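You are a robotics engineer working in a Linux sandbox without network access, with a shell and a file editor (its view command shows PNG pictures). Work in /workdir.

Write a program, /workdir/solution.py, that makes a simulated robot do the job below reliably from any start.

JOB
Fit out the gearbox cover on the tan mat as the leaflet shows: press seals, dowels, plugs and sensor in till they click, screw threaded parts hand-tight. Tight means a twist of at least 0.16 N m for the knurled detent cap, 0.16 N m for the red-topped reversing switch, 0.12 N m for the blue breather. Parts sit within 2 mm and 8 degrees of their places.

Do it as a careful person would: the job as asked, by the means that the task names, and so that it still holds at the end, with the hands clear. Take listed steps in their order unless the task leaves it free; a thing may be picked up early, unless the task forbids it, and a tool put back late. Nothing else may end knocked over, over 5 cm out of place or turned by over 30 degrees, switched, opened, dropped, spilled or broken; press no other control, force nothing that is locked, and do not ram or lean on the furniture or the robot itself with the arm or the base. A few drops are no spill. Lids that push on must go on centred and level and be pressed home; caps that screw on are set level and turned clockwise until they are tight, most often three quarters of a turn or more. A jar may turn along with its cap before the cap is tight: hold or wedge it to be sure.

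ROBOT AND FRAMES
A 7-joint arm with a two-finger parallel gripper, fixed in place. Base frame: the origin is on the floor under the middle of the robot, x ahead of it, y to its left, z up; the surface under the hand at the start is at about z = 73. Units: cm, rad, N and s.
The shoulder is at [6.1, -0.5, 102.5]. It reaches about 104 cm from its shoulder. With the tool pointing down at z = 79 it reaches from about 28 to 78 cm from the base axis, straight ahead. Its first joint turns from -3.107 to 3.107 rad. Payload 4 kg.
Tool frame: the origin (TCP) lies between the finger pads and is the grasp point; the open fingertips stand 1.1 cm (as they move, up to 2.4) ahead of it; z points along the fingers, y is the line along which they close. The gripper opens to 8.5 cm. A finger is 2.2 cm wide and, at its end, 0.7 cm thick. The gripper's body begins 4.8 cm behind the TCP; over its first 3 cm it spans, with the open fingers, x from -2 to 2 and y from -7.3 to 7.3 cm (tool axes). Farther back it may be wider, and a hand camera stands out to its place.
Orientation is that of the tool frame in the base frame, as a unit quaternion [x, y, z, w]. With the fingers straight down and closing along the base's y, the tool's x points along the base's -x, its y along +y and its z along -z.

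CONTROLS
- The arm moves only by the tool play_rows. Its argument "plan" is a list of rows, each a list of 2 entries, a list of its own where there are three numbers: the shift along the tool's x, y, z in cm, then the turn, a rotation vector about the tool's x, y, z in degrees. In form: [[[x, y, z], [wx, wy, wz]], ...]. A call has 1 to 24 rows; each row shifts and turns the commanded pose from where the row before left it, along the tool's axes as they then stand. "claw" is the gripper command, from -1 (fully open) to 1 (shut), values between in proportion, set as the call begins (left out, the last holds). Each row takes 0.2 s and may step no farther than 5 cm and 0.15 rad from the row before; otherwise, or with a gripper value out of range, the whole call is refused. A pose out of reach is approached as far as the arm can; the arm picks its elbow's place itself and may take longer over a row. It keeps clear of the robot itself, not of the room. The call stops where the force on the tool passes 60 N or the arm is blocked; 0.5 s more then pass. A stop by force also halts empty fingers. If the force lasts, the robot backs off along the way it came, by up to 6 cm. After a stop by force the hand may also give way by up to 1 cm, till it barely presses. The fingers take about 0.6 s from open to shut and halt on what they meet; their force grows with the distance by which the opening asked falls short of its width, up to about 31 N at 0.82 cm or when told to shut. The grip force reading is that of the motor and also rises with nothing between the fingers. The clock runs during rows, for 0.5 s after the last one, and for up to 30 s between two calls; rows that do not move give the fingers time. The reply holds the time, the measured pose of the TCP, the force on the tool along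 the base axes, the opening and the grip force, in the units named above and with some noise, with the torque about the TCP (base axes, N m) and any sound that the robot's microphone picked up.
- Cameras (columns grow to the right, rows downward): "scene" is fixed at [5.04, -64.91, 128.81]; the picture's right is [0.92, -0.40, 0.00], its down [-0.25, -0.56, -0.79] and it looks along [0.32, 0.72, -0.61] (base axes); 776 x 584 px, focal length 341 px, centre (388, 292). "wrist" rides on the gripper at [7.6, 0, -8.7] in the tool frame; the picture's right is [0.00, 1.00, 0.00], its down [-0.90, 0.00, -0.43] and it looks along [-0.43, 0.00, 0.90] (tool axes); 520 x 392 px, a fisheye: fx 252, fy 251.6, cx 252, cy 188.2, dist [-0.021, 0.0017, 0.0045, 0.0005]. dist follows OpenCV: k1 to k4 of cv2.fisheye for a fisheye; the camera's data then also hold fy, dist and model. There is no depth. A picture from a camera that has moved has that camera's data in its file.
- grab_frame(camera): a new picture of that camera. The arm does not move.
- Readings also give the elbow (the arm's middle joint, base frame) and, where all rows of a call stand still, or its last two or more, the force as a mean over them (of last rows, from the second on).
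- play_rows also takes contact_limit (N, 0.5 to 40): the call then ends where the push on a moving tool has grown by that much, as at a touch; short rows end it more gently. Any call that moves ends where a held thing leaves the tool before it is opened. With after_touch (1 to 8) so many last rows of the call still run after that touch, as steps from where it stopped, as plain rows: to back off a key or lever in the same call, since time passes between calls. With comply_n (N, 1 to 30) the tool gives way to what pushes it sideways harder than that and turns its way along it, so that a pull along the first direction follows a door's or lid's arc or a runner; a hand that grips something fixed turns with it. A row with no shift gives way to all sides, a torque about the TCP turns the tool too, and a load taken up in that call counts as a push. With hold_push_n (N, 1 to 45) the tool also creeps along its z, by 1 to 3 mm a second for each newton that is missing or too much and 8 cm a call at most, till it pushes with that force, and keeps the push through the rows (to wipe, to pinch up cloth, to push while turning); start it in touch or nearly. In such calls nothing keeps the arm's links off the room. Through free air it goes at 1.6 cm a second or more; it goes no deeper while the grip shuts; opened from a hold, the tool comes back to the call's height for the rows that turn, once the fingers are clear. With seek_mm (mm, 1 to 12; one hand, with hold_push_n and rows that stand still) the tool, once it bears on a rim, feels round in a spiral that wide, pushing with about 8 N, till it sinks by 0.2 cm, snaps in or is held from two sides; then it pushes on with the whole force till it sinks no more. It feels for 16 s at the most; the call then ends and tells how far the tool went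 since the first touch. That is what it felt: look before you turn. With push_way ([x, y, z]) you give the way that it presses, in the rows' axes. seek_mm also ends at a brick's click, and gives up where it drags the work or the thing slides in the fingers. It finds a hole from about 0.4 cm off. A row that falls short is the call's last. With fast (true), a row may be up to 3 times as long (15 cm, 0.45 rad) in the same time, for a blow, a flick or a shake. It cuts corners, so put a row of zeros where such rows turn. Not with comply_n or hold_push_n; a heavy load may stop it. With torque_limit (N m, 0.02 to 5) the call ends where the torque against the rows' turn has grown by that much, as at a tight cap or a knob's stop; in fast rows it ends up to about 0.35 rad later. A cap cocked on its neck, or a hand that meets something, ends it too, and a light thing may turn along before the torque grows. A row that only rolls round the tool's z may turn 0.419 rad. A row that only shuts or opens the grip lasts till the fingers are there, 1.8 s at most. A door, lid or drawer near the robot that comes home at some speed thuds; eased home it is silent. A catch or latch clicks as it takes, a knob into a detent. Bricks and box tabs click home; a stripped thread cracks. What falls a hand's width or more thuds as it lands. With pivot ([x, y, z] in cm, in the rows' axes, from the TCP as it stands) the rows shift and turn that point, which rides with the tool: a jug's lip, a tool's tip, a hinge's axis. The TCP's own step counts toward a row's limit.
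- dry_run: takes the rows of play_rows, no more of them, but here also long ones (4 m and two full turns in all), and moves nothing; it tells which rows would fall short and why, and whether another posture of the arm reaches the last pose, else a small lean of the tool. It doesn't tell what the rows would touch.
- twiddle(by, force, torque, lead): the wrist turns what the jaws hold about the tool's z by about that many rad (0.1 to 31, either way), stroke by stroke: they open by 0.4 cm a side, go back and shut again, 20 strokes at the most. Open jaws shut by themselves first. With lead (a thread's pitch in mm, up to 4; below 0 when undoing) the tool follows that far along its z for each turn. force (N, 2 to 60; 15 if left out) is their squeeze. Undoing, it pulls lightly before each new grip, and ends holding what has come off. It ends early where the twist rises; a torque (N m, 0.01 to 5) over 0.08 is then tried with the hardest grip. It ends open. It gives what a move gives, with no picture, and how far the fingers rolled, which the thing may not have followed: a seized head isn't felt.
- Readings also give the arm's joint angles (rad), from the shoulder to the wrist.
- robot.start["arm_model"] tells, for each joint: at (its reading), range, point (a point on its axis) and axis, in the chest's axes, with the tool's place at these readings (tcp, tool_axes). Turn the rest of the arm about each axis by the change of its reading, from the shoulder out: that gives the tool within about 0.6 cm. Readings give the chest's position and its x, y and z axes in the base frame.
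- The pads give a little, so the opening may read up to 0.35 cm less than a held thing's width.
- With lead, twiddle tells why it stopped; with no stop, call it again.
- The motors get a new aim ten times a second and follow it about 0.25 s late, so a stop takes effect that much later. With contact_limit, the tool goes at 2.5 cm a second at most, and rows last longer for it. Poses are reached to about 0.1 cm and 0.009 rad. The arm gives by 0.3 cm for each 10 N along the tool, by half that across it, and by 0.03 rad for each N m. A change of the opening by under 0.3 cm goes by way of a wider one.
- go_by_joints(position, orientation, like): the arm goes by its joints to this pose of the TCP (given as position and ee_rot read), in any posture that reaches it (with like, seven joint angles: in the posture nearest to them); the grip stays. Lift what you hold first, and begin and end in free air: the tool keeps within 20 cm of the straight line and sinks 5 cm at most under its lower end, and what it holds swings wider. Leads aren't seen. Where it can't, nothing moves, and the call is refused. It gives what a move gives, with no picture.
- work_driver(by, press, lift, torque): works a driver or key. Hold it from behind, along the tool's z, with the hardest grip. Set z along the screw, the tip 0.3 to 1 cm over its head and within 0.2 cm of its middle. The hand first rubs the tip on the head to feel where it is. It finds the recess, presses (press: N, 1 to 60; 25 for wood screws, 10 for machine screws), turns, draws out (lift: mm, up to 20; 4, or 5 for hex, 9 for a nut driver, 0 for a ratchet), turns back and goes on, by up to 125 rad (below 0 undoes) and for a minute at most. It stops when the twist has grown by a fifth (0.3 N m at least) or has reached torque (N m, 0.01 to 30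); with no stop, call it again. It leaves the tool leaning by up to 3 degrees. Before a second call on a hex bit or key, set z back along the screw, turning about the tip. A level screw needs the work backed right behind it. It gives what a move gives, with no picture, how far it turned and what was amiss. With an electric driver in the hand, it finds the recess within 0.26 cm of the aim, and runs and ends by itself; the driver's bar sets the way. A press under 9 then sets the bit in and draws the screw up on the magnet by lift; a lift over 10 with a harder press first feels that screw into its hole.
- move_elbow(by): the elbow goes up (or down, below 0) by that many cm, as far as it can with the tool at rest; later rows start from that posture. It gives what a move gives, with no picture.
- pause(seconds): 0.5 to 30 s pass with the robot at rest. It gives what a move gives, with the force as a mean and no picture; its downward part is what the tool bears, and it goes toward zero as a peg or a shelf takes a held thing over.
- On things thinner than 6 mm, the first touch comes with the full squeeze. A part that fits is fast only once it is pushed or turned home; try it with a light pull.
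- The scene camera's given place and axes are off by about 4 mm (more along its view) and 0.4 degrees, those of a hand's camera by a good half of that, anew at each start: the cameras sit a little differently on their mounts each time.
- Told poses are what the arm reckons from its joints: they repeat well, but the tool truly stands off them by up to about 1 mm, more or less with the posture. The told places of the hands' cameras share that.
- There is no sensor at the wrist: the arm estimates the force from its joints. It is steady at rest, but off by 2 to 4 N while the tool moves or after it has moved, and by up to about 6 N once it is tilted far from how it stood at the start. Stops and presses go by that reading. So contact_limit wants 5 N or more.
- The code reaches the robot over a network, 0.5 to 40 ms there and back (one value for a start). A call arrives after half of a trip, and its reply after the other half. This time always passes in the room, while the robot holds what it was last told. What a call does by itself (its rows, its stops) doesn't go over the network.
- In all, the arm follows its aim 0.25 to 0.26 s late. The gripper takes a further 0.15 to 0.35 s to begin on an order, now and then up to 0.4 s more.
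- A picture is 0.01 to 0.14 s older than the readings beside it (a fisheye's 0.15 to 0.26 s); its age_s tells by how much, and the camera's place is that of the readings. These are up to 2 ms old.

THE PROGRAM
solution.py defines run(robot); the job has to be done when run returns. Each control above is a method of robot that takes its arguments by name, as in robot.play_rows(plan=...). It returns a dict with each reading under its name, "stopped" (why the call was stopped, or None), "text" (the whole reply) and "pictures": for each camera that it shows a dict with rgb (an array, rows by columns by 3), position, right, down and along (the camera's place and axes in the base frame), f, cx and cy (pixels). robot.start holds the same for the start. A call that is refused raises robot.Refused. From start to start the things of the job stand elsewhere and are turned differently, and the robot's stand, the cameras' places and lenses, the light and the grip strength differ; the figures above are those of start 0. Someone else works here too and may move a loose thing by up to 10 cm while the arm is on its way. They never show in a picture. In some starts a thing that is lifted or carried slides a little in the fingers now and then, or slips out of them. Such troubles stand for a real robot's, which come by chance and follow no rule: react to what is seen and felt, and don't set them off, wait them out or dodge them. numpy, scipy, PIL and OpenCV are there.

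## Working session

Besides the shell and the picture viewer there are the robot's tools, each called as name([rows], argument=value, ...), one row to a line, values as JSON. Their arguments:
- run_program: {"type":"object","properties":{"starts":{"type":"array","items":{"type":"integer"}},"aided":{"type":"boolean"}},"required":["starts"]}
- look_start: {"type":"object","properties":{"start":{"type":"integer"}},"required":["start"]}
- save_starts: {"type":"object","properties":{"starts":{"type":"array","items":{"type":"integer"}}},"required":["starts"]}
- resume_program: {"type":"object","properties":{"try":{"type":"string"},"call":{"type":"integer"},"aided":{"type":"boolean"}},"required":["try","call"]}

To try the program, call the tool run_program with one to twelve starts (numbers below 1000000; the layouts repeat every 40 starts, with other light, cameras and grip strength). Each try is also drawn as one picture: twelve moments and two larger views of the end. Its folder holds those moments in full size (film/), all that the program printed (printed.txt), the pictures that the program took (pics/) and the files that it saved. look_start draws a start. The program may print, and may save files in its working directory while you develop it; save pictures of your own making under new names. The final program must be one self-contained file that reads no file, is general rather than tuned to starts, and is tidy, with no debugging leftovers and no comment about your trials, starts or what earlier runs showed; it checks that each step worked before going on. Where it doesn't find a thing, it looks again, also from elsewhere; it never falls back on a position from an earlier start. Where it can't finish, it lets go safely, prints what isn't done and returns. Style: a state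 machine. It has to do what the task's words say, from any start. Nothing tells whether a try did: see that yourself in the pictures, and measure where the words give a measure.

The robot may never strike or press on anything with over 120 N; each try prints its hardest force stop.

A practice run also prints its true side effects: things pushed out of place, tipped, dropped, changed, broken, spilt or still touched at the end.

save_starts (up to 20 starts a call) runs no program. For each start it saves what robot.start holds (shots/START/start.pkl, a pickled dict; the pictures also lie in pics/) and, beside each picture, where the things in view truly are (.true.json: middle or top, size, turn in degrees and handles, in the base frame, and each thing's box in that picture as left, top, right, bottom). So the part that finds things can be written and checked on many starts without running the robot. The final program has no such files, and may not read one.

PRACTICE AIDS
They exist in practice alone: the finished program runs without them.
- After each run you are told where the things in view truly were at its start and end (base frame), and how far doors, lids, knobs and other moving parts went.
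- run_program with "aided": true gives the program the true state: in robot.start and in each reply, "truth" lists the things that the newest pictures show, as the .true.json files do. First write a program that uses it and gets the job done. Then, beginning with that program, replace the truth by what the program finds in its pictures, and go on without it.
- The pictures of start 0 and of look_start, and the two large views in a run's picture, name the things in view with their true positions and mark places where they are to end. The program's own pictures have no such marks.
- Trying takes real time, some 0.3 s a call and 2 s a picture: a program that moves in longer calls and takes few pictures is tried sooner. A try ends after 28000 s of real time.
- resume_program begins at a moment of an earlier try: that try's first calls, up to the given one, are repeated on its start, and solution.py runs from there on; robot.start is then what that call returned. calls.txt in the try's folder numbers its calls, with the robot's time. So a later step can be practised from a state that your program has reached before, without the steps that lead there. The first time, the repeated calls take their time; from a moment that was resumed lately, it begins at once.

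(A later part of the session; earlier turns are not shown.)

```bash
cd /workdir; sed -n '32,300p' src/40_plan.py
```

```text
TILT_RANGE = np.radians([-42, 68])
TIPPING_RANGE = np.radians([-55, 80])

# The width is what the jaws close on; the part is given as it will be once they have.
# With a final grip it can go straight into its bore.
Grip = namedtuple("Grip", "cost pose opening width part final", defaults=[False])


def azimuth(way):
    return np.arctan2(way[1], way[0])


def backed(pose, distance):
    return shifted(pose, -distance * tool_axes(pose.heading, pose.tilt)[:, 2])


def headings_at(point, angle=None, spacing=2 * np.pi):
    """Headings that the wrist can take at a point: all, or those at a spacing from an angle."""
    bearing = bearing_of(point)
    if angle is None:
        return bearing + SWIVELS
    return bearing + wrap(angle - bearing + np.arange(0, 6.2, spacing))


def cramp(room):
    """What it costs to work with so little room."""
    return 12 * np.maximum(0.8 - room, 0) ** 2 + 0.15 * np.maximum(2.0 - room, 0)


def strain(pose):
    """What it costs to swivel the hand, and to tilt it out of the arm's plane."""
    swivel = pose.heading - bearing_of(pose.point)
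    return 0.2 * abs(swivel) + 0.8 * abs(pose.tilt * np.sin(swivel))


def tips_at(point, width, heading, tilt, floor):
    """The pose with the fingertips round a point; leaning, their lower corner stays off the floor."""
    inset = 0.5 * np.clip(tilt / 0.35, -1, 1)
    dip = (1.1 - abs(inset)) * abs(np.sin(tilt))
    point = at_height(point, max(point[2] + dip / 2, floor + 0.17 + dip))
    return Pose(point - tool_axes(heading, tilt) @ [-inset, 0, fingertip(width)], heading, tilt)


def lowest_point(pose, opening):
    """How low the hand reaches, with a margin."""
    middles, radii = hand_points(opening)
    return (in_base([pose], middles)[0, :, 2] - radii - np.where(radii, 0.5, 0.17)).min()


class Held:
    """A part in the tool's frame."""

    def __init__(self, part, pose, width):
        axes = tool_axes(pose.heading, pose.tilt)
        self.kind, self.part = part.kind, Part(part.kind, (part.foot - pose.point) @ axes, axes.T @ part.axes)
        axis = part.axes[:, 2]
        self.crosswise = abs(self.part.axes[1, 2]) < 0.3
        self.tilt, self.width = pose.tilt, width
        self.slope = np.arctan2(axis[2], axis @ flat(pose.heading))

    def centre(self):
        """The closing jaws have brought its axis between them."""
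        self.part = self.part.moved([0, -self.part.middle[1], 0])

    def tilt_for(self, slope):
        """The tool's tilt that gives the part's axis this slope."""
        return TILT_RANGE.mean() + wrap(self.tilt + slope - self.slope - TILT_RANGE.mean())

    def at(self, pose):
        axes = tool_axes(pose.heading, pose.tilt)
        return Part(self.kind, pose.point + axes @ self.part.foot, axes @ self.part.axes)

    def pose_for(self, foot, heading, tilt):
        return Pose(foot - tool_axes(heading, tilt) @ self.part.foot, heading, tilt)

    def nearest_tilt(self, slopes, limits):
        """The tilt within the limits that brings its axis nearest to one of the slopes, and the angle left."""
        tilts = [(np.clip(wanted, *limits), wanted) for wanted in map(self.tilt_for, slopes)]
        tilt, wanted = min(tilts, key=lambda pair: 10 * abs(pair[0] - pair[1]) + abs(pair[0]))
        return tilt, abs(wanted - tilt)

    def resting_tilt(self):
        """The tilt for setting it down, and a rank for what is left to do.

        Where the hand can't stand it up, a flat part is tipped to fall that way and a tall one is laid down.
        """
        kind = self.kind
        if not self.crosswise:
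            return self.tilt, 2.5
        ends = (np.pi / 2, -np.pi / 2) if kind.reversible else (np.pi / 2,)
        tilt, left = self.nearest_tilt(ends, TILT_RANGE)
        if left > 0.3 and kind not in FLAT:
            tilt, left = self.nearest_tilt((kind.rests[0], np.pi - kind.rests[0]), TILT_RANGE)
            return tilt, 1.8 + 2 * left
        if left > 0.5:
            tilt, left = self.nearest_tilt(ends, TIPPING_RANGE)
        falls_back = kind in SOFT and left > 1.15
        return tilt, 0.5 * (left > 0) + left + falls_back


def least_tilt(point):
    """The tilt that the tool needs to have its fingertips at a point."""
    poses = (tips_at(point, 1.0, bearing_of(point), tilt, TABLE) for tilt in np.radians(np.arange(0, 60)))
    return next((pose.tilt for pose in poses if reachable(pose)), np.pi / 3)


def needed_tilt(station, step):
    """The tilt that the tool needs to bring a part over its bore."""
    return least_tilt(at_height(bore_centre(station.cover, step.bore), step.entry + 0.6 + step.kind.hold))


def placing(station, held, step, stretch=0.0):
    """The best pose that sets the held part into its bore, or None if it needs a new grip."""
    tilt = held.tilt_for(np.pi / 2)
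    if not held.crosswise or abs(tilt) > needed_tilt(station, step) + (0.04 if step.finish == "screw" else 0.15):
        return None
    foot = at_height(bore_centre(station.cover, step.bore), step.set)
    headings = headings_at(foot)
    if held.kind is SENSOR:
        ear = azimuth(held.at(Pose(foot, 0.0, tilt)).axes[:, 0])
        headings = headings_at(foot, station.cover.angle + np.pi - ear)
    poses = [held.pose_for(foot, heading, tilt) for heading in headings]
    poses = [pose for pose in poses
             if reachable(pose, stretch) and reachable(shifted(pose, (step.entry - step.set) * UP), stretch)]
    if not poses:
        return None
    room = station.room(poses, held.width + 0.7, station.at_bore(step.bore))
    costs = cramp(room) + [strain(pose) for pose in poses]
    return poses[costs.argmin()] if room[costs.argmin()] > 0.1 else None


def holds(part):
    """The ways to take a part, as (point for the fingertips, width, heading, skew, risk).

    Jaws that are skew to the part's flats or length turn it as they close.
    """
    kind, axis = part.kind, part.axes[:, 2]
    head, turn = part.foot + axis * kind.head, azimuth(part.axes[:, 0])
    if axis[2] > 0.97:
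        heights = [kind.hold] if part.standing else [kind.hold, max(kind.hold, kind.length - 0.5)]
        ways = [(part.foot + height * axis, kind.width, turn, kind.flats, risk) for risk, height in enumerate(heights)]
    elif axis[2] < -0.97:
        ways = [(head - 0.4 * UP, kind.width, turn, kind.flats, 0)]
    else:
        width = part.girth(flat(azimuth(axis) + np.pi / 2))
        ways = [(head - depth * UP, width, azimuth(axis), np.pi, risk) for depth, risk in ((1.0, 0), (0.4, 3))]
    if abs(axis[2]) < 0.5:
        ways += [(part.middle + share * kind.width * UP, kind.length, azimuth(axis) + np.pi / 2, np.pi, risk)
                 for share, risk in ((-0.3, 0), (0.1, 2))]
    for point, width, angle, spacing, risk in ways:
        for skew in SKEWS if spacing else [0.0]:
            for heading in headings_at(point, angle + skew, spacing) if spacing else headings_at(point):
                yield point, width, heading, skew, risk


def shunning(station, pose):
    """What a pose costs for being like those that have failed."""
    return 3 * sum(np.linalg.norm(pose.point - other.point) < 2 and abs(pose.heading - other.heading) < 0.3
                   and abs(pose.tilt - other.tilt) < 0.3 for other in station.shunned)


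def best_grip(station, part, step, tight=False):
    """The grip that has room and brings the part nearest to its bore, or None.

    In a tight spot the fingers may take it higher up, and brush what stands round it.
    """
    options, least = [], -0.25 * tight
    tilts = np.r_[needed_tilt(station, step), UPRIGHT_TILTS] if part.standing else LEANING_TILTS
    for point, width, heading, skew, risk in holds(part):
        taken = part.turned(skew, point)
        for pose in (tips_at(point, width, heading, tilt, part.floor) for tilt in tilts):
            if reachable(pose) and reachable(backed(pose, STAND_OFF)):
                tilt, rank = Held(taken, pose, width).resting_tilt()
                cost = (2.5 * rank + abs(pose.tilt) + abs(tilt) + 0.5 * (tilt < -0.5) + 3 * abs(skew) + risk
                        + strain(pose) + shunning(station, pose))
                grip = Grip(cost, pose, width + 2.2 * abs(skew), width, taken, part.standing)
                options.append(grip)
                options += [grip._replace(cost=cost + 1.5, pose=shifted(pose, aside * flat(heading)), final=False)
                            for aside in (-0.75, 0.75)]
    if tight:
        options += [grip._replace(cost=grip.cost + 2, pose=shifted(grip.pose, 0.55 * UP), final=False)
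                    for grip in options]
    best = None
    for grip in sorted(options, key=lambda grip: grip.cost):
        if best and grip.cost > best.cost:
            break
        if station.room([grip.pose], grip.width, [part])[0] <= least:
            continue
        way = [backed(grip.pose, distance) for distance in (0, 2, 4, STAND_OFF)] + [shifted(grip.pose, 2 * UP)]
        shut = station.room(way, grip.width, [part]).min()
        final = grip.final and shut > 0 and bool(placing(station, Held(grip.part, grip.pose, grip.width), step))
        for play, risk in ((1.5, 0.0), (0.7, 0.4)):
            room = min(shut, station.room(way, grip.opening + play, [part]).min())
            cost = grip.cost + (not final) + risk + cramp(room)
            if room > least and not (best and cost > best.cost):
                best = grip._replace(cost=cost, opening=grip.opening + play, final=final)
    return best


def resting_place(station, held, near):
    """The pose that sets the held part down on a free spot of the mat within easy reach."""
    tilt, rank = held.resting_tilt()
    xs, ys = (MAT[0][0] + 4, 9), (MAT[1][0] + 4, MAT[1][1] - 3)
    spots = station.cover.to_base(box_points(xs, ys, (TABLE, TABLE), 1.5)[::2])
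    free = np.min([station.gap(spots + height * UP) for height in (0.5, 4)], 0)
    out = np.linalg.norm((spots - SHOULDER)[:, :2], axis=1)
    costs = (0.02 * np.linalg.norm(spots - near, axis=1) + 0.25 * np.maximum(6.5 + min(2 * rank, 2) - free, 0)
             + 0.2 * np.maximum(out - (52 if rank else 66), 0) + 0.2 * np.maximum((44 if rank else 36) - out, 0))
    best = (np.inf, None)
    for cost, spot in sorted(zip(costs, spots), key=lambda option: option[0])[:150]:
        if cost > best[0]:
            break
        poses = []
        for heading in headings_at(spot)[::2]:
            part = held.at(Pose(np.zeros(3), heading, tilt))
            poses.append(Pose(spot - at_height(part.middle, part.floor), heading, tilt))
        poses = [shifted(pose, max(TABLE - lowest_point(pose, held.width), 0) * UP) for pose in poses]
        for pose in (pose for pose in poses if reachable(pose) and reachable(backed(pose, STAND_OFF))):
            room = station.room([pose, backed(pose, 3)], held.width + 1.2).min()
            total = cost + cramp(room) + strain(pose)
            best = min(best, (total, pose), key=lambda option: option[0])
    return best[1]


def best_sweep(station, part):
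    """Where the shut fingers come down beside a part and the shift that pushes it into the open, or None."""
    outline, options = part.corners + 0.3 * UP, []
    tight = min(station.gap(outline, [part], 10).min(), 0.2) - 0.3
    for way in ring(16):
        for length in (3, 6, 10):
            gaps = station.gap(outline + np.arange(1, length + 0.5)[:, None, None] * way, [part], 10).min(1)
            end = part.middle + way * length
            if gaps.min() > tight and inside(station.cover.to_local(end), *BENCH, 4):
                nearer = np.linalg.norm(part.middle - SHOULDER) - np.linalg.norm(end - SHOULDER)
                options.append((min(gaps[-1], 5) + 0.2 * nearer - 0.15 * length, way, length))
    for _, way, length in sorted(options, key=lambda option: -option[0]):
        behind = ((part.middle - part.corners) @ way).max() + 1.5
        start = at_height(part.middle - behind * way, max(part.floor, part.middle[2] - 0.8))
        poses = [tips_at(start + aside * np.cross(UP, way), 0.0, heading, tilt, start[2])
                 for aside in (0.0, -0.6, 0.6) for heading in headings_at(start)
                 for tilt in np.radians([0, 20, 40, 60])]
        paths = [[shifted(pose, 2.5 * UP)] + [shifted(pose, way * at) for at in np.linspace(0, length + 0.6, 5)]
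                 for pose in poses if not shunning(station, pose)]
        paths = [path for path in paths if all(map(reachable, path))]
        if paths:
            room = np.min([station.room(poses, 0.0, [part]) for poses in zip(*paths)], 0)
            best = np.argmin(cramp(room) + [0.5 * path[1].tilt + strain(path[1]) for path in paths])
            if room[best] > 0:
                return paths[best][1], way * (length + 0.6)
    return None


def working_pose(station, point, opening, bore):
    """The steepest pose with room that has the fingertips at a point over a bore."""
    tilt = least_tilt(point)
    poses = [Pose(point - tool_axes(heading, tilt)[:, 2] * fingertip(opening), heading, tilt)
             for heading in headings_at(point)]
    poses = [pose for pose in poses if reachable(pose)] or [poses[len(poses) // 2]]
    room = station.room(poses, opening, station.at_bore(bore))
    return poses[np.argmin(cramp(room) + [strain(pose) for pose in poses])]
```

```bash
cd /workdir; cat src/30_vision.py | cut -c1-160
```

```text
# ---------------------------------------------------------------- seeing parts

# Each surface's colour against the mat's, as three clouds. A cloud is its share, then the
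# mean and the spread of lightness, redness and blueness.
COLOURS = {
    "mat": ((0.62, 0.10, 0.00, 0.00, 0.05, 0.02, 0.02),
            (0.35, 0.10, 0.00, 0.00, 0.05, 0.02, 0.02),
            (0.03, -0.13, 0.00, 0.00, 0.10, 0.02, 0.02)),
    "bench": ((0.66, 0.30, -0.02, 0.22, 0.06, 0.02, 0.02),
              (0.19, 0.15, -0.01, 0.08, 0.05, 0.02, 0.03),
              (0.15, 0.22, -0.01, 0.14, 0.06, 0.02, 0.03)),
    "other mat": ((0.60, -0.07, -0.30, 0.06, 0.06, 0.02, 0.02),
                  (0.32, -0.07, -0.27, 0.06, 0.08, 0.04, 0.02),
                  (0.08, -0.25, -0.28, 0.05, 0.12, 0.03, 0.02)),
    "beyond": ((0.44, -0.14, -0.01, 0.25, 0.14, 0.02, 0.03),
               (0.29, -0.07, -0.29, 0.06, 0.06, 0.02, 0.02),
               (0.27, -0.68, -0.01, 0.12, 0.36, 0.02, 0.07)),
    "fixture": ((0.49, 0.44, -0.03, 0.22, 0.22, 0.02, 0.03),
                (0.39, -0.16, -0.01, 0.07, 0.25, 0.02, 0.12),
                (0.12, -0.14, -0.08, -0.39, 0.19, 0.03, 0.10)),
    "steel": ((0.59, -0.03, -0.01, 0.12, 0.20, 0.02, 0.07),
              (0.23, 0.50, -0.03, 0.19, 0.23, 0.03, 0.04),
              (0.18, -0.36, 0.13, 0.13, 0.20, 0.11, 0.04)),
    "mirror": ((0.74, -0.12, 0.00, 0.00, 0.13, 0.02, 0.04),
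               (0.18, 0.03, -0.01, 0.11, 0.14, 0.02, 0.05),
               (0.08, 0.37, -0.03, 0.18, 0.17, 0.04, 0.04)),
    "stem": ((0.45, 0.00, 0.00, 0.04, 0.11, 0.02, 0.06),
             (0.30, 0.23, -0.02, 0.19, 0.24, 0.02, 0.04),
             (0.25, -0.30, 0.00, 0.11, 0.15, 0.02, 0.07)),
    "cage": ((0.63, -0.19, -0.02, 0.13, 0.34, 0.02, 0.08),
             (0.26, -0.14, -0.04, -0.10, 0.32, 0.02, 0.08),
             (0.11, 0.49, -0.08, 0.01, 0.14, 0.04, 0.13)),
    "black": ((0.63, -0.50, -0.01, 0.01, 0.33, 0.02, 0.05),
              (0.25, -0.41, -0.01, 0.16, 0.21, 0.02, 0.03),
              (0.12, -1.12, -0.02, 0.08, 0.18, 0.03, 0.04)),
    "grey": ((0.50, 0.50, -0.02, 0.23, 0.13, 0.02, 0.02),
             (0.29, 0.04, -0.01, 0.18, 0.25, 0.02, 0.03),
             (0.21, -0.23, 0.00, 0.11, 0.34, 0.02, 0.05)),
    "brown": ((0.64, -0.21, 0.28, 0.06, 0.16, 0.03, 0.02),
              (0.19, -0.19, 0.09, 0.03, 0.18, 0.07, 0.04),
              (0.17, -0.79, 0.22, -0.01, 0.17, 0.06, 0.03)),
    "green": ((0.37, -0.33, -0.20, -0.07, 0.34, 0.10, 0.06),
              (0.37, -0.56, -0.49, -0.22, 0.26, 0.07, 0.04),
              (0.26, -0.54, -0.66, -0.32, 0.21, 0.06, 0.04)),
    "knurl": ((0.68, -0.37, 0.02, -0.28, 0.10, 0.02, 0.07),
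              (0.27, -0.14, 0.01, -0.07, 0.11, 0.02, 0.06),
              (0.05, 0.00, -0.05, -0.18, 0.12, 0.03, 0.06)),
    "brass": ((0.70, -0.12, -0.05, -0.22, 0.21, 0.03, 0.06),
              (0.17, 0.42, -0.15, -0.13, 0.13, 0.04, 0.08),
              (0.12, 0.52, -0.07, 0.19, 0.09, 0.03, 0.07)),
    "blue": ((0.45, -0.08, 0.07, 0.78, 0.10, 0.02, 0.07),
             (0.42, -0.14, 0.07, 0.48, 0.29, 0.02, 0.12),
             (0.13, -0.07, 0.02, 0.14, 0.19, 0.02, 0.09)),
    "red": ((0.41, -0.02, 0.25, 0.11, 0.30, 0.15, 0.05),
            (0.39, -0.11, 0.67, 0.09, 0.11, 0.08, 0.03),
            (0.20, -0.47, 0.56, 0.05, 0.14, 0.12, 0.03)),
    "yellow": ((0.45, 0.14, -0.11, -0.34, 0.10, 0.04, 0.10),
               (0.30, -0.19, -0.03, -0.17, 0.22, 0.03, 0.11),
               (0.26, -0.26, -0.09, -0.46, 0.17, 0.03, 0.09)),
    "cup": ((0.57, 0.01, -0.11, -0.45, 0.15, 0.02, 0.06),
            (0.22, 0.15, -0.09, -0.26, 0.10, 0.05, 0.06),
            (0.21, -0.50, -0.10, -0.58, 0.17, 0.03, 0.09)),
}
LYING_LOOKS = {"knurl": "brass"}
TELLING = ("brown", "green", "blue", "red")
LIKE_COVER = ("steel", "stem", "mirror")
EDGE_WEIGHT = 20.0
ANY_COLOUR = 2.5
DOUBT = 1.0
CHANGE = 1.0
GLARE = np.float32([0.6, np.inf, np.inf])
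SAME_COLOUR = np.float32([0.1, 0.03, 0.04])


def window(image, corner, size):
    """A piece of an image, zero beyond its border."""
    return cv2.warpAffine(image, np.float32([[1, 0, -corner[0]], [0, 1, -corner[1]]]), tuple(size),
                          flags=cv2.INTER_NEAREST)


def paint(canvas, view, part, corner=0, scale=1):
    """Draws a part, far prisms first, each face with a value of its own; gives the values' looks."""
    def fill(points, look):
        looks.append(look)
        pixels = ((view.project(points) - corner + 0.5) * scale - 0.5) * 16
        cv2.fillConvexPoly(canvas, cv2.convexHull(pixels.round().astype(np.int32)), len(looks) - 1, shift=4)

    looks = ["hole"]
    level = (view.eye - part.foot) @ part.axes[:, 2]
    for prism in sorted(part.kind.stack, key=lambda p: -abs((p.low + p.high) / 2 - level)):
        wall = LYING_LOOKS.get(prism.wall, prism.wall) if abs(part.axes[2, 2]) < 0.7 else prism.wall
        fill(np.vstack([part.place(prism.outline, z) for z in (prism.low, prism.high)]), wall)
        if not prism.low < level < prism.high:
            z, marks = (prism.high, prism.above) if level > prism.low else (prism.low, prism.below)
            if prism.face != prism.wall:
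                fill(part.place(prism.outline, z), prism.face)
            for radius, look in marks:
                fill(part.place(radius * CIRCLE, z), look)
    return looks


def silhouette(view, parts):
    """The pixels that the parts cover, and those next to them."""
    canvas = np.zeros(view.grey.shape, np.uint8)
    for part in parts:
        paint(canvas, view, part)
    return cv2.dilate(canvas, np.ones((5, 5), np.uint8)) > 0


def edges(layers, soften):
    """The layers' edges as vectors at twice their angle, so that the sign of a step doesn't count."""
    slopes = [cv2.Sobel(layer, -1, 1, 0, scale=0.125) + 1j * cv2.Sobel(layer, -1, 0, 1, scale=0.125)
              for layer in layers]
    doubled = sum(slope * slope for slope in slopes)
    doubled = doubled / (np.sqrt(abs(doubled)) + 1e-6) / (np.sqrt(abs(doubled)) * soften + 1)
    return np.dstack([doubled.real, doubled.imag]).astype(np.float32)


class Scene:
    """A view in colours relative to the mat's, with the odds of each look at each pixel.

    The cover and the rack are left out, unless there is an earlier view from the same place to
    compare with; so are foreign things, and fitted parts but for those that it shows too.
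    """

    def __init__(self, view, station, earlier=None, shown=()):
        self.view, self.known = view, {}
        rows, columns = view.grey.shape
        pixels = np.stack(np.meshgrid(np.arange(columns), np.arange(rows)), -1)
        table = view.on_level(pixels, TABLE)
        local = station.cover.to_local(table)
        covered = silhouette(view, station.bosses + list(shown))
        for solid in station.fixtures:
            covered |= solid.hides(view.eye, table, 0.2)
        left_out = station.foreign + [part for part in station.fitted if part not in shown]
        free = (view.free > 0) & ~silhouette(view, left_out)
        self.uncovered = free & ~covered
        self.usable = free & ~station.leaflet.hides(view.eye, table, 0.3)
        self.open = self.uncovered & self.usable
        self.colours = self.relative(self.uncovered & inside(local, *MAT, 0.5))
        grounds = {"mat": inside(local, *MAT, -0.3), "other mat": inside(local, *OTHER_MAT, -0.4),
                   "bench": inside(local, *BENCH, -0.4) & ~inside(local, *MAT, 0.3) & ~inside(local, *OTHER_MAT, 0.5),
                   "beyond": ~inside(local, *BENCH, 0.4)}
        grounds = {"fixture": covered, **{name: where & ~covered for name, where in grounds.items()}}
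        self.ground = np.max([np.where(where, self.likelihood(name), 0) for name, where in grounds.items()], 0)
        light, red, blue = np.moveaxis(self.colours, 2, 0)
        self.edges = edges([light, 2 * red, 2 * blue], 5.0)
        self.changed = self.compared = np.zeros((rows, columns), bool)
        if earlier:
            pixels = earlier.project(view.on_level(pixels, CASTING[2] + 0.4))
            bare = covered & self.usable & earlier.sees(pixels)
            self.compare(sample(Scene(earlier, station).colours, pixels), bare)
        self.ground = np.maximum(self.ground, ANY_COLOUR)
        self.edges *= self.open[..., None]
        self.explain([])

    def compare(self, before, bare):
        """Takes the colours that these pixels had before as their ground."""
        near = np.ones((3, 3), np.uint8)
        off = np.maximum(cv2.erode(before, near) - self.colours, self.colours - cv2.dilate(before, near))
        off = np.square(np.maximum(off, 0) / SAME_COLOUR).sum(-1)
        self.ground = np.where(bare, -np.log(SAME_COLOUR.prod() * (1 + off / 7) ** 5), self.ground)
        self.edges[bare & (cv2.dilate(off, near) < 3)] = 0
        self.open, self.compared = self.open | bare, bare
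        self.changed = bare & (cv2.morphologyEx(off, cv2.MORPH_CLOSE, np.ones((5, 5), np.uint8)) > 8)

    def relative(self, on_mat):
        """Lightness, redness and blueness against the mat nearby."""
        rgb = cv2.GaussianBlur(self.view.rgb, (0, 0), 0.6) + 1
        hue = np.log(rgb[..., [0, 2]] / rgb[..., [1]])
        tan = on_mat & self.open if (on_mat & self.open).any() else self.view.free > 0
        weight = np.float32(on_mat & (np.linalg.norm(hue - np.median(hue[tan], 0), axis=2) < 0.11))
        mat = ((cv2.GaussianBlur(rgb * weight[..., None], (0, 0), 14) + 1e-3 * np.median(rgb[tan], 0))
               / (cv2.GaussianBlur(weight, (0, 0), 14) + 1e-3)[..., None])
        red, green, blue = np.moveaxis(rgb / mat, 2, 0)
        light = (red + green + blue) / 3
        return np.stack([np.log(light + 0.1), (red - green + (blue - green) / 3) / (light + 0.2),
                         (blue - green) / (light + 0.2)], -1)

    def likelihood(self, name):
        total, colours = 0, np.minimum(self.colours, GLARE)
        for cloud in np.float32(COLOURS[name]):
            off = np.square((colours - cloud[1:4]) / cloud[4:]).sum(-1)
            total = total + cloud[0] / cloud[4:].prod() * (1 + off / 7) ** -5
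        return np.log(total + 1e-2)

    def odds(self, look):
        """Log odds of a look against the ground; before a fixture only a telling colour counts."""
        if look not in self.known:
            odds = np.clip(self.likelihood(look) - self.ground, -3, 3) - DOUBT
            odds = np.where(self.compared & (look in LIKE_COVER), np.maximum(odds, -DOUBT), odds)
            odds = np.where(self.changed, np.maximum(odds, CHANGE), odds)
            self.known[look] = np.float32(np.where(self.open, odds, np.maximum(odds, 0) * (look in TELLING)))
        return self.known[look]

    def explain(self, parts):
        """Keeps the pixels of these parts out of further matches."""
        self.unexplained = np.float32(self.usable & ~silhouette(self.view, parts))

    def oddities(self, kinds):
        """The unexplained pixels that look like one of these kinds."""
        looks = set().union(*(kind.looks for kind in kinds)) - {"hole"}
        return np.float32(np.max([self.odds(look) for look in looks], 0) > 1) * self.unexplained

    def shows(self, point, steepness=0.6):
        ray, (column, row) = point - self.view.eye, self.view.project(point)
        return -ray[2] > steepness * np.linalg.norm(ray) and -20 < column < 540 and -20 < row < 330

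    def shows_well(self, part):
        clear = sample(self.unexplained * self.open, self.view.project(part.corners)).mean()
        return self.shows(part.middle, 0.7) and clear > 0.7 and np.linalg.norm(part.middle - self.view.eye) < 36

    def match(self, part, shifts, by_colour=True):
        """For the part at each of the shifts: how well it fits, and the pixels that it would show."""
        view = self.view
        pixels = view.project(part.corners)
        corner = np.floor(pixels.min(0)).astype(int) - 2
        size = np.ceil(pixels.max(0)).astype(int) + 3 - corner
        canvas = np.zeros(3 * size[::-1], np.uint8)
        looks = paint(canvas, view, part, corner, 3)
        layers = {value: cv2.resize(np.float32(canvas == value), tuple(size), interpolation=cv2.INTER_AREA)
                  for value in np.flatnonzero(np.bincount(canvas.ravel()))}
        moves = view.project(part.middle + shifts) - view.project(part.middle)
        low = np.floor(moves.min(0)).astype(int) - 2
        span = np.ceil(moves.max(0)).astype(int) + 2 - low

        unexplained = window(self.unexplained, corner + low, size + span)

        def correlate(image, layer):
            piece = (window(image, corner + low, size + span).T * unexplained.T).T
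            return cv2.matchTemplate(piece, layer, cv2.TM_CCORR)

        fit = EDGE_WEIGHT * correlate(self.edges, edges(layers.values(), 0.0))
        fit += sum(correlate(self.odds(looks[value]), layer) for value, layer in layers.items()
                   if by_colour and looks[value] != "hole")
        shown = correlate(self.open.view(np.uint8), 1 - layers[0])
        return sample(np.dstack([fit, shown]), moves - low, cv2.INTER_CUBIC).T


def find_leaflet(scenes, cover):
    """The front middle and turn of the leaflet's white stand, in the cover's frame."""
    front, side = np.arange(-20.0, 21, 2), np.arange(0.5, 16, 1.0)
    half = np.full(len(side), LEAFLET_HALF)
    edge = np.vstack([np.c_[0 * front, front], np.c_[side, half], np.c_[side, -half]])
    inward = np.repeat([[0.5, 0], [0, -0.5], [0, 0.5]], [len(front), len(side), len(side)], 0)
    places = box_points((8, 17), (-12, 12), (TABLE, TABLE), 0.25)[::2]
    best = (0.0, None)
    for angle in np.radians(np.arange(-7, 7.5, 1.0)):
        total = 0
        for scene in scenes:
            whiteness = np.where(scene.uncovered, np.clip(scene.colours[..., 2] / 0.15, 0, 1), np.nan)
            sides = [np.c_[edge + way * inward, 0 * edge[:, 0]] @ turn_z(angle).T for way in (1, -1)]
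            inner, outer = (sample(whiteness, scene.view.project(cover.to_base(places[:, None] + s))) for s in sides)
            total = total + np.nansum(inner - outer, 1)
        best = max(best, (total.max(), (*places[total.argmax(), :2], angle)), key=lambda option: option[0])
    return best[1] if best[0] > 15 else None
```

```bash
cd /workdir; cat src/35_search.py; cat dev/drop.py; cat build.sh
```

```text
def resting(kind, point, axes):
    """A part with these axes that rests on the level of the point, its middle above it."""
    part = Part(kind, np.zeros(3), axes)
    return part.moved(point - at_height(part.middle, part.floor))


def pointing(azimuth, slope, roll):
    return Rotation.from_euler("ZYZ", [azimuth, np.pi / 2 - slope, roll]).as_matrix()


def stances(kind, upright):
    """The axes with which a part can rest on the mat: standing, or else lying and on its head."""
    if upright:
        return [turn_z(a) for a in np.radians(np.arange(0, {SENSOR: 360, SWITCH: 60}.get(kind, 1), 30))]
    rolls = (-np.pi / 2, np.pi / 2, np.pi) if kind is SENSOR else (np.pi / 6,)
    turns = np.radians(np.arange(0, 180 if kind.reversible else 360, 22.5))
    lying = [pointing(turn, slope, roll) for turn in turns for slope in kind.rests for roll in rolls]
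    topsy = not kind.reversible and kind not in (PLUNGER, SENSOR)
    return lying + [axes @ np.diag([1, -1, -1]) for axes in stances(kind, True) if topsy]


def attitudes(kind):
    """Axes in all directions, for a part that has fallen onto something."""
    rolls = np.arange(6) * np.pi / 3 if kind is SENSOR else [0.0]
    slopes = np.radians(np.arange(0 if kind.reversible else -90, 91, 22.5))
    return [pointing(turn, slope, roll) for slope in slopes for roll in rolls
            for turn in np.linspace(0, 2 * np.pi, int(14 * np.cos(slope)) + 1, endpoint=False)]


def best_shift(scenes, part, shifts):
    fit, shown = sum(scene.match(part, shifts) for scene in scenes)
    best = fit.argmax()
    return part.moved(shifts[best], float(fit[best]), float(shown[best]))


def refine(scenes, part, reach=0.6):
    """Fits a part's place closely, and its turn about the vertical where that shows."""
    part = best_shift(scenes, part, level_grid(reach, 0.1))
    if part.kind.flats or abs(part.axes[2, 2]) < 0.95:
        for step in np.radians([16, 8, 4, 2]):
            turned = [part.turned(angle, part.middle) for angle in (-step, 0, step)]
            part = max((best_shift(scenes, p, level_grid(0.4, 0.05)) for p in turned), key=lambda p: p.score)
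    return best_shift(scenes, part, level_grid(0.16, 0.02))


def best_stance(scenes, kind, place, upright, reach):
    """The best match of a kind round a place, or None where no picture shows it."""
    near = [scene for scene in scenes if scene.shows(place)]
    shifts = level_grid(reach, 0.16)
    tries = [best_shift(near, resting(kind, place, axes), shifts) for axes in stances(kind, upright) if near]
    return max(tries, key=lambda part: part.score, default=None)


def edge_fit(scenes, part):
    return sum(scene.match(part, np.zeros((1, 3)), by_colour=False)[0, 0] for scene in scenes)


def right_way(scenes, part):
    """The part or the same turned over, where its ends differ in edges that only close pictures show."""
    slope = abs(part.axes[2, 2])
    if not part.kind.turnover or (len(part.kind.stack) > 1 and slope < 0.8):
        return part
    ends = sorted((part, refine(scenes, part.flipped(), 0.3)), key=lambda end: -end.axes[2, 2])
    close = [scene for scene in scenes if np.linalg.norm(scene.view.eye - part.middle) < 25]
    up, down = (edge_fit(close, end) for end in ends)
    end = ends[int(down > up * part.kind.turnover ** slope)]
    return end.moved(0.0, max(end.score, part.score), end.shown)


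def identify(scenes, part):
    """Tells whether a part stands, lies or is on its head, and fits it closely."""
    def merit(fit):
        return (fit.score + 3 * edge_fit(near, fit)) * (1.05 if fit.standing else 1)

    kind, place = part.kind, at_height(part.middle, part.floor)
    near = [scene for scene in scenes if scene.shows(place)]
    if not near:
        return part
    tries = [best_shift(near, resting(kind, place, axes), level_grid(1.6, 0.16))
             for axes in stances(kind, True) + stances(kind, False)]
    by_slope = {round(fit.axes[2, 2], 2): fit for fit in sorted(tries, key=lambda fit: fit.score)}
    return right_way(near, max((refine(near, fit) for fit in by_slope.values()), key=merit))


def convincing(part):
    if part is None:
        return False
    if part.on_mat:
        return part.score > max(100, 0.6 * part.shown)
    return part.score > max(500, min(0.8 * part.shown, 1200 + 0.3 * part.shown))


def still_there(part):
    return part.score > -0.5 * part.shown


def seems_to_lie(scene, part):
    """Whether a part that is taken to stand fits a close picture clearly better in another stance."""
    other = part.standing and best_stance([scene], part.kind, at_height(part.middle, TABLE), False, 1.6)
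    return bool(other) and other.score - part.score > 0.15 * max(part.shown, other.shown)


def tumbled(scenes, kind, middle):
    """The best match of a kind near a point, at any height and in any attitude."""
    def cube(reach):
        return box_points(*[(-reach, reach)] * 3, reach / 5)

    def around(middle, axes):
        return Part(kind, middle - axes[:, 2] * kind.length / 2, axes)

    near = [scene for scene in scenes if scene.shows(middle)]
    if len(near) < 2:
        return None
    fits = sorted((best_shift(near, around(middle, axes), cube(1.5)) for axes in attitudes(kind)),
                  key=lambda fit: fit.score)[-3:]
    for step in np.radians([12, 12, 6, 3]):
        spins = Rotation.from_rotvec(step * np.vstack([np.zeros(3), np.eye(3), -np.eye(3)])).as_matrix()
        fits = [max((best_shift(near, around(fit.middle, spin @ fit.axes), cube(0.4)) for spin in spins),
                    key=lambda fit: fit.score) for fit in fits]
    fit = max(fits, key=lambda fit: fit.score)
    if fit.floor < TABLE + 0.4:
        fit = refine(near, resting(kind, at_height(fit.middle, TABLE), fit.axes))
    return right_way(near, fit)


def odd_points(scenes, station, kind):
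    """The points on and round the cover at which most pictures show something like a kind."""
    points = station.cover.to_base(box_points((-13, 14), (-26, 20), (TABLE + 0.7, 80), 0.5))
    oddness = sum(sample(cv2.GaussianBlur(scene.oddities([kind]), (0, 0), 6), scene.view.project(points))
                  for scene in scenes)
    for _ in range(3):
        point = points[oddness.argmax()]
        if oddness.max() > 0.5:
            yield point
        oddness[np.linalg.norm((points - point)[:, :2], axis=1) < 3] = 0


def find_fallen(scenes, station, kind, expected=()):
    """Finds one part of a kind: on the mat, or where it has fallen onto or against something."""
    found = find_parts(scenes, station, [kind])
    for scene in scenes:
        scene.explain(station.loose)
    found = found or [identify(scenes, part) for part in expected]
    points = [part.middle for part in found] + list(odd_points(scenes, station, kind))
    options = found + [tumbled(scenes, kind, point) for point in points]
    options = [part for part in options if convincing(part) and station.can_hold(part)]
    return max(options, key=lambda part: part.score * (1.15 if part in found else 1), default=None)


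def bench_map(scenes, station, masks):
    """A grid of points over the bench, and how far the pictures' masks cover each of them."""
    x, y = np.meshgrid(np.arange(*BENCH[0], 0.25), np.arange(*BENCH[1], 0.25))
    points = station.cover.to_base(np.stack([x, y, 0 * x + TABLE + 1], -1))
    covered = np.zeros(x.shape, np.float32)
    for scene, mask in zip(scenes, masks):
        rays = points - scene.view.eye
        steep = -rays[..., 2] > 0.6 * np.linalg.norm(rays, axis=-1)
        seen = sample(mask, scene.view.project(points)) * steep
        covered = np.maximum(covered, cv2.GaussianBlur(np.float32(seen), (0, 0), 2))
    return points, covered


def odd_places(scenes, station, kinds):
    """Places on the bench where something unexplained shows."""
    points, oddness = bench_map(scenes, station, [scene.oddities(kinds) for scene in scenes])
    places = []
    while oddness.max() > 0.45 and len(places) < 60:
        row, column = np.unravel_index(oddness.argmax(), oddness.shape)
        places.append(at_height(points[row, column], TABLE))
        cv2.circle(oddness, (int(column), int(row)), 11, 0, -1)
    return places


def find_foreign(scenes, station):
    """What stands on the other mat and is none of the parts, as round posts."""
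    for scene in scenes:
        scene.explain(station.loose)
    masks = [scene.unexplained * scene.open * (scene.ground < ANY_COLOUR + 1) for scene in scenes]
    points, oddness = bench_map(scenes, station, masks)
    count, blobs = cv2.connectedComponents(np.uint8((oddness > 0.6) & (station.unknown.gap(points) < -0.5)))
    circles = (cv2.minEnclosingCircle(np.float32(points[blobs == blob][:, :2])) for blob in range(1, count))
    return [Part(Kind("foreign thing", [drum(radius, 0, 3.0, "steel", "steel")]), at_height(middle, TABLE))
            for middle, radius in circles if radius > 0.6]


def find_parts(scenes, station, wanted):
    """Finds the wanted kinds, the clearest first, in what the known parts leave unexplained."""
    wanted, found = list(wanted), []

    def propose(kind, place, upright):
        part = best_stance(scenes, kind, place, upright, 2.9)
        if convincing(part) and station.can_hold(part):
            pool.append((part, place, upright, len(found)))

    for upright in (True, False):
        for scene in scenes:
            scene.explain(station.loose + found)
        pool = []
        for place in odd_places(scenes, station, wanted) if wanted else []:
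            for kind in dict.fromkeys(wanted):
                propose(kind, place, upright)
        while pool and wanted:
            pool.sort(key=lambda entry: entry[0].score - 0.5 * entry[0].shown)
            part, place, upright, age = pool.pop()
            if part.kind not in wanted:
                continue
            if all(np.linalg.norm(other.middle - part.middle) > 7 for other in found[age:]):
                part = identify(scenes, part)
                if not station.can_hold(part):
                    continue
                found.append(part)
                wanted.remove(part.kind)
                for scene in scenes:
                    scene.explain(station.loose + found)
            propose(part.kind, place, upright)
    return found


# ---- development: drops parts on purpose, to practise the rescue (not part of the final program)
DROP_SHARE = 0.45
_plain = dict(next_step=Job.next_step, carry=Job.carry, set_down=Job.set_down, best_grip=best_grip)
def next_step(self):
    global UPRIGHT_TILTS
    if not hasattr(self, 'rng'): self.rng = np.random.default_rng(int(np.asarray(self.robot.start['pictures']['wrist']['rgb']).sum()) % 100000)
    self.drop = None
    if self.todo:
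        k = self.todo[0].kind
        if self.rng.random() < {CAP: 0.5, BREATHER: 0.4, SWITCH: 0.25, SMALL_SEAL: 0.3, LARGE_SEAL: 0.15, PLUG: 0.08}.get(k, 0): self.drop = 'flip'
        elif self.rng.random() < DROP_SHARE: self.drop = self.rng.choice(['cover', 'bore', 'bore'])
    _G['flip'] = self.drop == 'flip'
    return _plain['next_step'](self)
_G = {}
def best_grip(station, part, step, tight=False):
    global UPRIGHT_TILTS, needed_tilt
    if _G.get('flip') and part.standing:
        keep = UPRIGHT_TILTS, needed_tilt
        UPRIGHT_TILTS = np.radians([-40, -35, -30]); needed_tilt = lambda *a: -0.7
        g = _plain['best_grip'](station, part, step); UPRIGHT_TILTS, needed_tilt = keep
        if g: return g
    return _plain['best_grip'](station, part, step, tight)
def _drop(self):
    how, self.drop, st, rng, arm = self.drop, None, self.station, self.rng, self.arm
    _G['flip'] = False
    for _ in range(3000):
        if how == 'bore': p = at_height(bore_centre(st.cover, self.step.bore), 0) + rng.uniform(0.2, 1.8) * flat(rng.uniform(0, 7)); tilt = self.held.tilt_for(np.pi / 2) + rng.uniform(0, 0.25)
        elif how == 'cover': p = st.cover.to_base([rng.uniform(-9, 7), rng.uniform(-16, 15), 0]); tilt = rng.uniform(0, 0.5)
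        else:
            p = st.cover.to_base([rng.uniform(-16, 5), rng.uniform(-28, 28), 0]); tilt = 1.35 if how == 'flip' else rng.uniform(0.3, 1.2)
            if st.gap(at_height(p, 74)[None])[0] < 4 or not 40 < np.linalg.norm((p - SHOULDER)[:2]) < 80: continue
        for z in np.arange(76, 88, 0.5):
            pose = Pose(at_height(p, z), bearing_of(p) + rng.uniform(-0.2, 0.2), tilt)
            c = self.held.at(pose).corners
            if reachable(pose) and st.room([pose], self.held.width + 2, stretch=1.0)[0] > 0.8 and min(st.gap(c).min(), c[:, 2].min() - TABLE) > (1.8 if how == 'bore' else 1.0): break
        else: continue
        break
    _log(f'  DROP {how} at {pose.point.round(1)} local {st.cover.to_local(pose.point).round(1)} tilt {np.degrees(pose.tilt):.0f}')
    self.travel(pose)
    arm.wait(4, opening=self.held.width + 2)
    arm.go(within_reach(shifted(arm.pose, 2 * UP)))
    return self.lost
def carry(self):
    self.offers, self.released = 0, (self.target, self.held)
    return _drop(self) if self.drop else _plain['carry'](self)
def set_down(self): return _drop(self) if self.drop and self.drop != 'bore' else _plain['set_down'](self)
Job.next_step, Job.carry, Job.set_down = next_step, carry, set_down
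#!/bin/sh
# build.sh [dev files...]: concatenates the sources (and optional dev add-ons) into solution.py
cd /workdir && cat src/*.py "$@" > solution.py && python3 -c "import solution" && rm -rf __pycache__ && wc -l solution.py
```

```bash
cd /workdir; cat dev/ev_survey2.py; cat dev/vlib.py; cat dev/show.sh; cat dev/trace.py
```

```text
"""The survey's recognition on the first ten pictures of later runs; prints what does not stand or is missing."""
exec(open('/workdir/dev/vlib.py').read())
cv2.setNumThreads(1)
from multiprocessing import Pool
def one(r):
    L=list(traced(r,('survey',)))[:10]; st=L[0][0]; st.loose=[]
    SS=[Scene(v,st) for s,v in L]; t0=time.process_time(); F=find_parts(SS,st,[t.kind for t in STEPS])
    return f"{r.split('/')[-1]} {len(F)} {time.process_time()-t0:.0f}s minq {min(p.score/max(p.shown,1) for p in F):.2f} "+' '.join(f'{p.kind.name[-8:]} {p.axes[2,2]:.2f}' for p in F if not p.standing)
with Pool(2) as P: print(' | '.join(P.map(one,sorted(sum((glob.glob('/workdir/runs/'+a) for a in sys.argv[1:]),[])),1)))
import pickle,glob,types,sys,time
exec(''.join(open(f).read() for f in sorted(glob.glob('/workdir/src/[1234]*.py'))))
K={t.kind.name:t.kind for t in STEPS}; KINDS=list(K.values())
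def load_run(path):
    d=pickle.load(open(path+'/data.pkl','rb')); st=Station(Frame(*d['cover'])); V=[]
    for x in d['D']:
        v=View(x['pic'],types.SimpleNamespace(point=x['point'],axes=x['axes'],opening=x['opening'],pose=x.get("pose") and Pose(*x["pose"])),d['mount']); v.tag=x['tag']; v.truth=x['truth']; V.append(v)
    return st,V
def true_part(t):
    k=K[t['name']]; c=np.array(t['centre']); yaw=np.radians(t['yaw'])
    if t['tilt']>12: return None
    foot=at_height(c,t['foot_top_z'][0])
    if k is SENSOR:
        foot=foot+0.8*flat(yaw+np.pi/2); yaw-=np.pi/2
    return Part(k,foot,turn_z(yaw))
def true_parts(v): return [p for p in (true_part(t) for t in v.truth if t['name'] in K) if p is not None]
def save(f,im): cv2.imwrite(f,np.ascontiguousarray(np.clip(im,0,255).astype(np.uint8)[...,::-1]))
def grid(ims,n):
    ims=list(ims)+[ims[0]*0]*(-len(ims)%n)
    return np.vstack([np.hstack(ims[i:i+n]) for i in range(0,len(ims),n)])
RUNS=sorted(glob.glob('/workdir/runs/00[89]_start*'))
def load_scenes(path):
    d=pickle.load(open(path+'/data.pkl','rb')); st,V=load_run(path)
    if 'leaflet' not in d:
        c,m,e=fit_cover(V[:9],st.cover,d['mount']); d['cover']=(*c.origin[:2],c.angle); d['mount']=m; st=Station(c)
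        d['leaflet']=find_leaflet([Scene(v,st) for v in V[:9]],c); pickle.dump(d,open(path+'/data.pkl','wb')); st,V=load_run(path)
    st.place_leaflet(*d['leaflet'])
    return st,[Scene(v,st) for v in V]
def outline(im,view,part,col=(255,0,255),corner=0,scale=1):
    c=np.zeros(im.shape[:2],np.uint8); paint(c,view,part,corner,scale)
    e=(c!=cv2.erode(c,np.ones((2,2),np.uint8))); im[e]=col
def crop(view,part,n=44,scale=3,parts=None):
    c=(view.project(part.middle)-n).round().astype(int)
    im=cv2.resize(window(view.rgb,c,(2*n,2*n)),None,fx=scale,fy=scale,interpolation=cv2.INTER_CUBIC)
    im=im*min(3,190/max(1,np.percentile(im[...,0],70)))
    for p in ([part] if parts is None else parts): outline(im,view,p,(255,0,255),c,scale)
    return im
import json
C=pickle.load(open('/workdir/dev/covers.pkl','rb'))
C[19]=(65.2,22.7,np.pi/4)
def layout(s):
    T=[]
    for cam in ('scene','wrist'):
        t=json.load(open(f'/workdir/shots/{s}/pics/000_{cam}.true.json')); t=t if isinstance(t,list) else t['things']
        T+=[x for x in t if 'centre' in x and not any(x['name']==y['name'] and x['centre']==y['centre'] for y in T)]
    if s not in C: return None
    x,y,a=C[s]; d,l=turn_z(-a)[:2,:2]@[x,y]; d=52.2+5*round((d-52.2)/5); l=5*round(l/5); x,y=turn_z(a)[:2,:2]@[d,l]
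    st=Station(Frame(x,y,a)); lf=[t for t in T if 'leaflet' in t['name']]
    if lf:
        t=lf[0]; b=np.radians(t['yaw']+90); f=st.cover.to_local(np.array(t['centre'])-flat(b)*9.65); st.place_leaflet(f[0],f[1],wrap(b-a))
    else: st.place_leaflet(11.5,0,0)
    for t in T:
        if t['name'] not in K: continue
        p=true_part(t)
        if p is None:
            k=K[t['name']]; ax=np.diag([1.,-1,-1]) if t['tilt']>170 else Rotation.from_euler('ZYZ',[{4:-0.6,19:2.46,28:2.36}[s],np.pi/2-k.rests[-1],0]).as_matrix()
            p=resting(k,at_height(t['centre'],TABLE),ax)
        st.loose.append(p)
    return st
def load_pic(run,i):
    """Station as it was known at picture i of a traced run, and the picture's view."""
    d=pickle.load(open(f'/workdir/runs/{run}/data.pkl','rb')); st=Station(Frame(*d['cover'])); st.place_leaflet(*d['leaflet'])
    if i>=1000: i=min(range(len(d['D'])),key=lambda k:abs(d['D'][k]['n']-(i-1000)))
    x=d['D'][i]; st.loose=[Part(K[n],f,a) for n,f,a in x['loose'] or []]; st.fitted=[Part(K[n],f,a) for n,f,a in x['fitted'] or []]
    v=View(x['pic'],types.SimpleNamespace(point=x['point'],axes=x['axes'],opening=x['opening'],pose=x.get("pose") and Pose(*x["pose"])),d['mount']); v.tag=x['tag']; v.truth=x['truth']; v.x=x; v.i=i
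    return st,v
def bright(v,k=1.0): return cv2.resize(v.rgb*min(2.5,200/np.percentile(v.rgb,88)),None,fx=k,fy=k,interpolation=cv2.INTER_CUBIC)
def traced(run,tags):
    """Yields (station, view) for the pictures of a traced run that were taken in these states."""
    d=pickle.load(open(run+'/data.pkl','rb'))
    for i,x in enumerate(d['D']):
        if x['tag'] not in tags: continue
        st=Station(Frame(*d['cover'])); st.place_leaflet(*d['leaflet'])
        st.loose=[Part(K[n],f,a) for n,f,a in x['loose'] or []]; st.fitted=[Part(K[n],f,a) for n,f,a in x['fitted'] or []]
        v=View(x['pic'],types.SimpleNamespace(point=x['point'],axes=x['axes'],opening=x['opening'],pose=x.get("pose") and Pose(*x["pose"])),d['mount']); v.tag=x['tag']; v.truth=x['truth']; v.x=x; v.i=i
        yield st,v
def grounds(st,S):
    v=S.view; H,W=v.grey.shape
    local=st.cover.to_local(v.on_level(np.stack(np.meshgrid(np.arange(W),np.arange(H)),-1),TABLE))
    return local,{"mat":inside(local,*MAT,0.3),"bench":~inside(local,*MAT,-0.3)&inside(local,*BENCH,0.4),"beyond":~inside(local,*BENCH,-0.4)&inside(local,*BENCH,-2.5)}
def unpack(o):
    x=o['x']; st=Station(Frame(*o['cover'])); st.place_leaflet(*o['leaflet']); c=np.array(o['t']['centre'])
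    st.loose=[p for p in (Part(K[n],f,a) for n,f,a in x['loose'] or []) if np.linalg.norm(p.middle-c)>1.5]; st.fitted=[Part(K[n],f,a) for n,f,a in x['fitted'] or []]
    v=View(x['pic'],types.SimpleNamespace(point=x['point'],axes=x['axes'],opening=x['opening'],pose=None),o['mount'])
    s=Scene(v,st); s.explain(st.loose); return st,s,c
def search_at(run,n):
    """The station, kind, true place and scenes (2 round + 5 compared) of the first search after call n."""
    d=pickle.load(open(f'/workdir/runs/{run}/data.pkl','rb')); D=d['D']
    i=next(i for i,x in enumerate(D) if x['n']>n and x['tag']=='search')
    mk=lambda x: View(x['pic'],types.SimpleNamespace(point=x['point'],axes=x['axes'],opening=x['opening'],pose=Pose(*x['pose'])),d['mount'])
    x=D[i]; st=Station(Frame(*d['cover'])); st.place_leaflet(*d['leaflet'])
    st.loose=[Part(K[m],f,a) for m,f,a in x['loose']]; st.fitted=[Part(K[m],f,a) for m,f,a in x['fitted']]
    bare=[mk(y) for y in D if y['tag']=='survey'][:5]; k=K[x['step'][0]]
    sc=[Scene(mk(y),st) for y in D[i:i+2]]+[Scene(mk(y),st,b) for y,b in zip(D[i+2:i+7],bare)]
    T=[t for y in D[i:i+7] for t in y['truth'] if t['name']==k.name and all(np.linalg.norm(p.middle-t['centre'])>1.2 for p in st.loose+st.fitted if p.kind is k)]
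    return st,k,(T[0] if T else None),sc
show () 
{ 
    awk -v a=$2 -v b=$3 '/^   [0-9]+ /{n=$1} n>=a && n<=b' runs/$1/log.txt | grep -v " picture " | sed -e 's/ j \[.*//' -e "s/[{}']//g" -e 's/contact_limit/lim/' | cut -c1-${4:-175}
}
brief () { awk -v a=$2 -v b=$3 '/^   [0-9]+ /{n=$1} n>=a && n<=b {print n":"$0}' runs/$1/log.txt | grep -E "^[0-9]+:(  (part|missing|TRUE|DROP|TRUTH (set_down|lost))|drag|GAVE|.*claw': 1.0|.*TOUCH)" | sed -e 's/ j \[.*//' -e "s/[{}']//g" -e 's/contact_limit/lim/' -e 's/from bore.*in hand/hand/' -e 's/missing \[\] //' | cut -c1-${4:-170}; }
odd () 
{ 
    awk -v a=$2 -v b=$3 '/^   [0-9]+ /{n=$1} n>=a && n<=b {print n":"$0}' runs/$1/log.txt | grep -E "^[0-9]+:  (missing|TRUE|part|TRUTH (lost|set_down))" | sed -e "s/[{}']//g" -e 's/from bore.*in hand/hand/' -e 's/missing \[\] odd//' | cut -c1-${4:-140}
}


# ---- development tracing (not part of the final program)
import pickle as _pk, time as _tm, traceback as _tb
_LOG = open('log.txt', 'w', buffering=1); _PICS = []
def _log(*a): print(*a, file=_LOG)
class _Spy:
    def __init__(s, robot): s.r = robot; s.start = robot.start; s.Refused = robot.Refused; s.n = 0; s.job = None; s.t = 0; s.all = {}
    def __getattr__(s, name):
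        f = getattr(s.r, name)
        def call(**k):
            s.n += 1; o = f(**k); s.t = o.get('t', s.t)
            if name == 'grab_frame':
                j = s.job; _PICS.append(dict(tag=j.state, n=s.n, pic=o['pictures']['wrist'], point=j.arm.point, axes=j.arm.axes, pose=tuple(j.arm.pose), opening=j.arm.opening, truth=o.get('truth'), step=j.step and (j.step.kind.name, j.step.bore),
                    loose=j.station and [(p.kind.name, p.foot, p.axes) for p in j.station.loose], fitted=j.station and [(p.kind.name, p.foot, p.axes) for p in j.station.fitted], held=j.held and (j.held.part.foot, j.held.part.axes)))
                _log(f'   {s.n} picture {len(_PICS)-1}'); s.truth = o.get('truth'); s.all.update({(t['name'], tuple(np.round(t['centre']))): t for t in s.truth or [] if 'centre' in t})
            else:
                extra = [l for l in o['text'].split('\n') if l.startswith(('heard', 'stopped', 'the tool went', 'fingers rolled', 'strokes'))]
                opts = {a: (round(b, 2) if isinstance(b, float) else b) for a, b in k.items() if a not in ('plan', 'like', 'position', 'orientation', 'push_way')}
                _log(f"   {s.n} t{s.t:.0f} {name if name != 'play_rows' else len(k['plan'])} {opts or ''} p{o['position']} f{np.round(o['contact_force']).astype(int).tolist()} w{o['grip_width']} g{o['grip_force']:.1f} {' | '.join(extra).replace('the force on the tool changed by as much as was asked; the commanded pose now lies on the row', 'TOUCH#').split('#')[0][:170]}")
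            return o
        return call
def _truth(job, spy, tag):
    if 'truth' not in spy.start or not job.step: return
    job.look(); ts = [t for t in spy.truth if t['name'] == job.step.kind.name]
    if not ts: _log('  TRUTH', tag, 'unseen'); return
    t = min(ts, key=lambda t: np.linalg.norm(np.array(t['centre']) - job.arm.point)); c = np.array(t['centre'])
    if job.step.kind is SENSOR: c = c + 0.8 * flat(np.radians(t['yaw'] + 90))
    s = f"  TRUTH {tag} {t['centre']} yaw {t['yaw']} tilt {t['tilt']} z {t['foot_top_z']} from bore {np.round((c - bore_centre(job.station.cover, job.step.bore))[:2], 2)}"
    if job.held: s += f" in hand off {np.round((c - job.held.at(job.arm.pose).middle) @ job.arm.axes, 2)}"
    _log(s)
def _run(self):
    spy = self.robot; spy.job = self; state = self.find_cover; last = None
    try:
        while state:
            self.state = state.__name__; t = _tm.process_time()
            a = self.arm; _log(f"{self.state} {self.step.kind.name + '/' + self.step.bore if self.step else ''} sw {np.degrees(a.pose.heading - bearing_of(a.point)):.0f} tilt {np.degrees(a.pose.tilt):.0f} j {np.round(a.joints, 1).tolist()}")
            if self.state in TRUTH_AT: _truth(self, spy, self.state)
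            if self.state == 'choose' and last in ('search', 'inspect') and 'truth' in spy.start: _log('  TRUE', [(t['centre'], t['tilt']) for t in spy.all.values() if t['name'] == self.step.kind.name])
            if self.state in ('search', 'inspect'): spy.all = {}
            last = self.state
            if self.state == 'pick': _log(f'  part {self.part.foot.round(2)} axis {self.part.axes[:, 2].round(2)} q {self.part.score / max(self.part.shown, 1):.2f} grip cost {self.grip.cost:.2f} w {self.grip.width} open {self.grip.opening:.1f} tilt {np.degrees(self.grip.pose.tilt):.0f}')
            n = len(self.undone)
            try: state = state()
            except Exception as fault: _log('REFUSED', _tb.format_exc()); state = self.recover(fault)
            if len(self.undone) > n: _log('GAVE UP', self.undone[-1][1])
            if self.state in ('survey', 'search', 'inspect') and self.station: _log('  missing', [k.name for k in self.missing()], 'odd', [(p.kind.name[:12], p.middle.round(1).tolist(), p.axes[:, 2].round(2).tolist(), round(p.score), round(p.shown)) for p in self.station.loose if not p.standing])
    except Exception:
        _log(_tb.format_exc()); raise
    finally:
        st = self.station
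        _pk.dump(dict(D=_PICS, cover=st and (*st.cover.origin[:2], st.cover.angle), mount=self.mount, leaflet=st and st.leaflet_place), open('data.pkl', 'wb'))
TRUTH_AT = ('carry', 'set_down', 'set_in', 'press', 'done', 'lost', 'retake', 'take_out')
Job.run = _run
_place = Station.place_leaflet
def _pl(self, x, y, angle, half=LEAFLET_HALF): self.leaflet_place = x, y, angle, half; _place(self, x, y, angle, half)
Station.place_leaflet = _pl
def run(robot):
    Job(_Spy(robot)).run()
```

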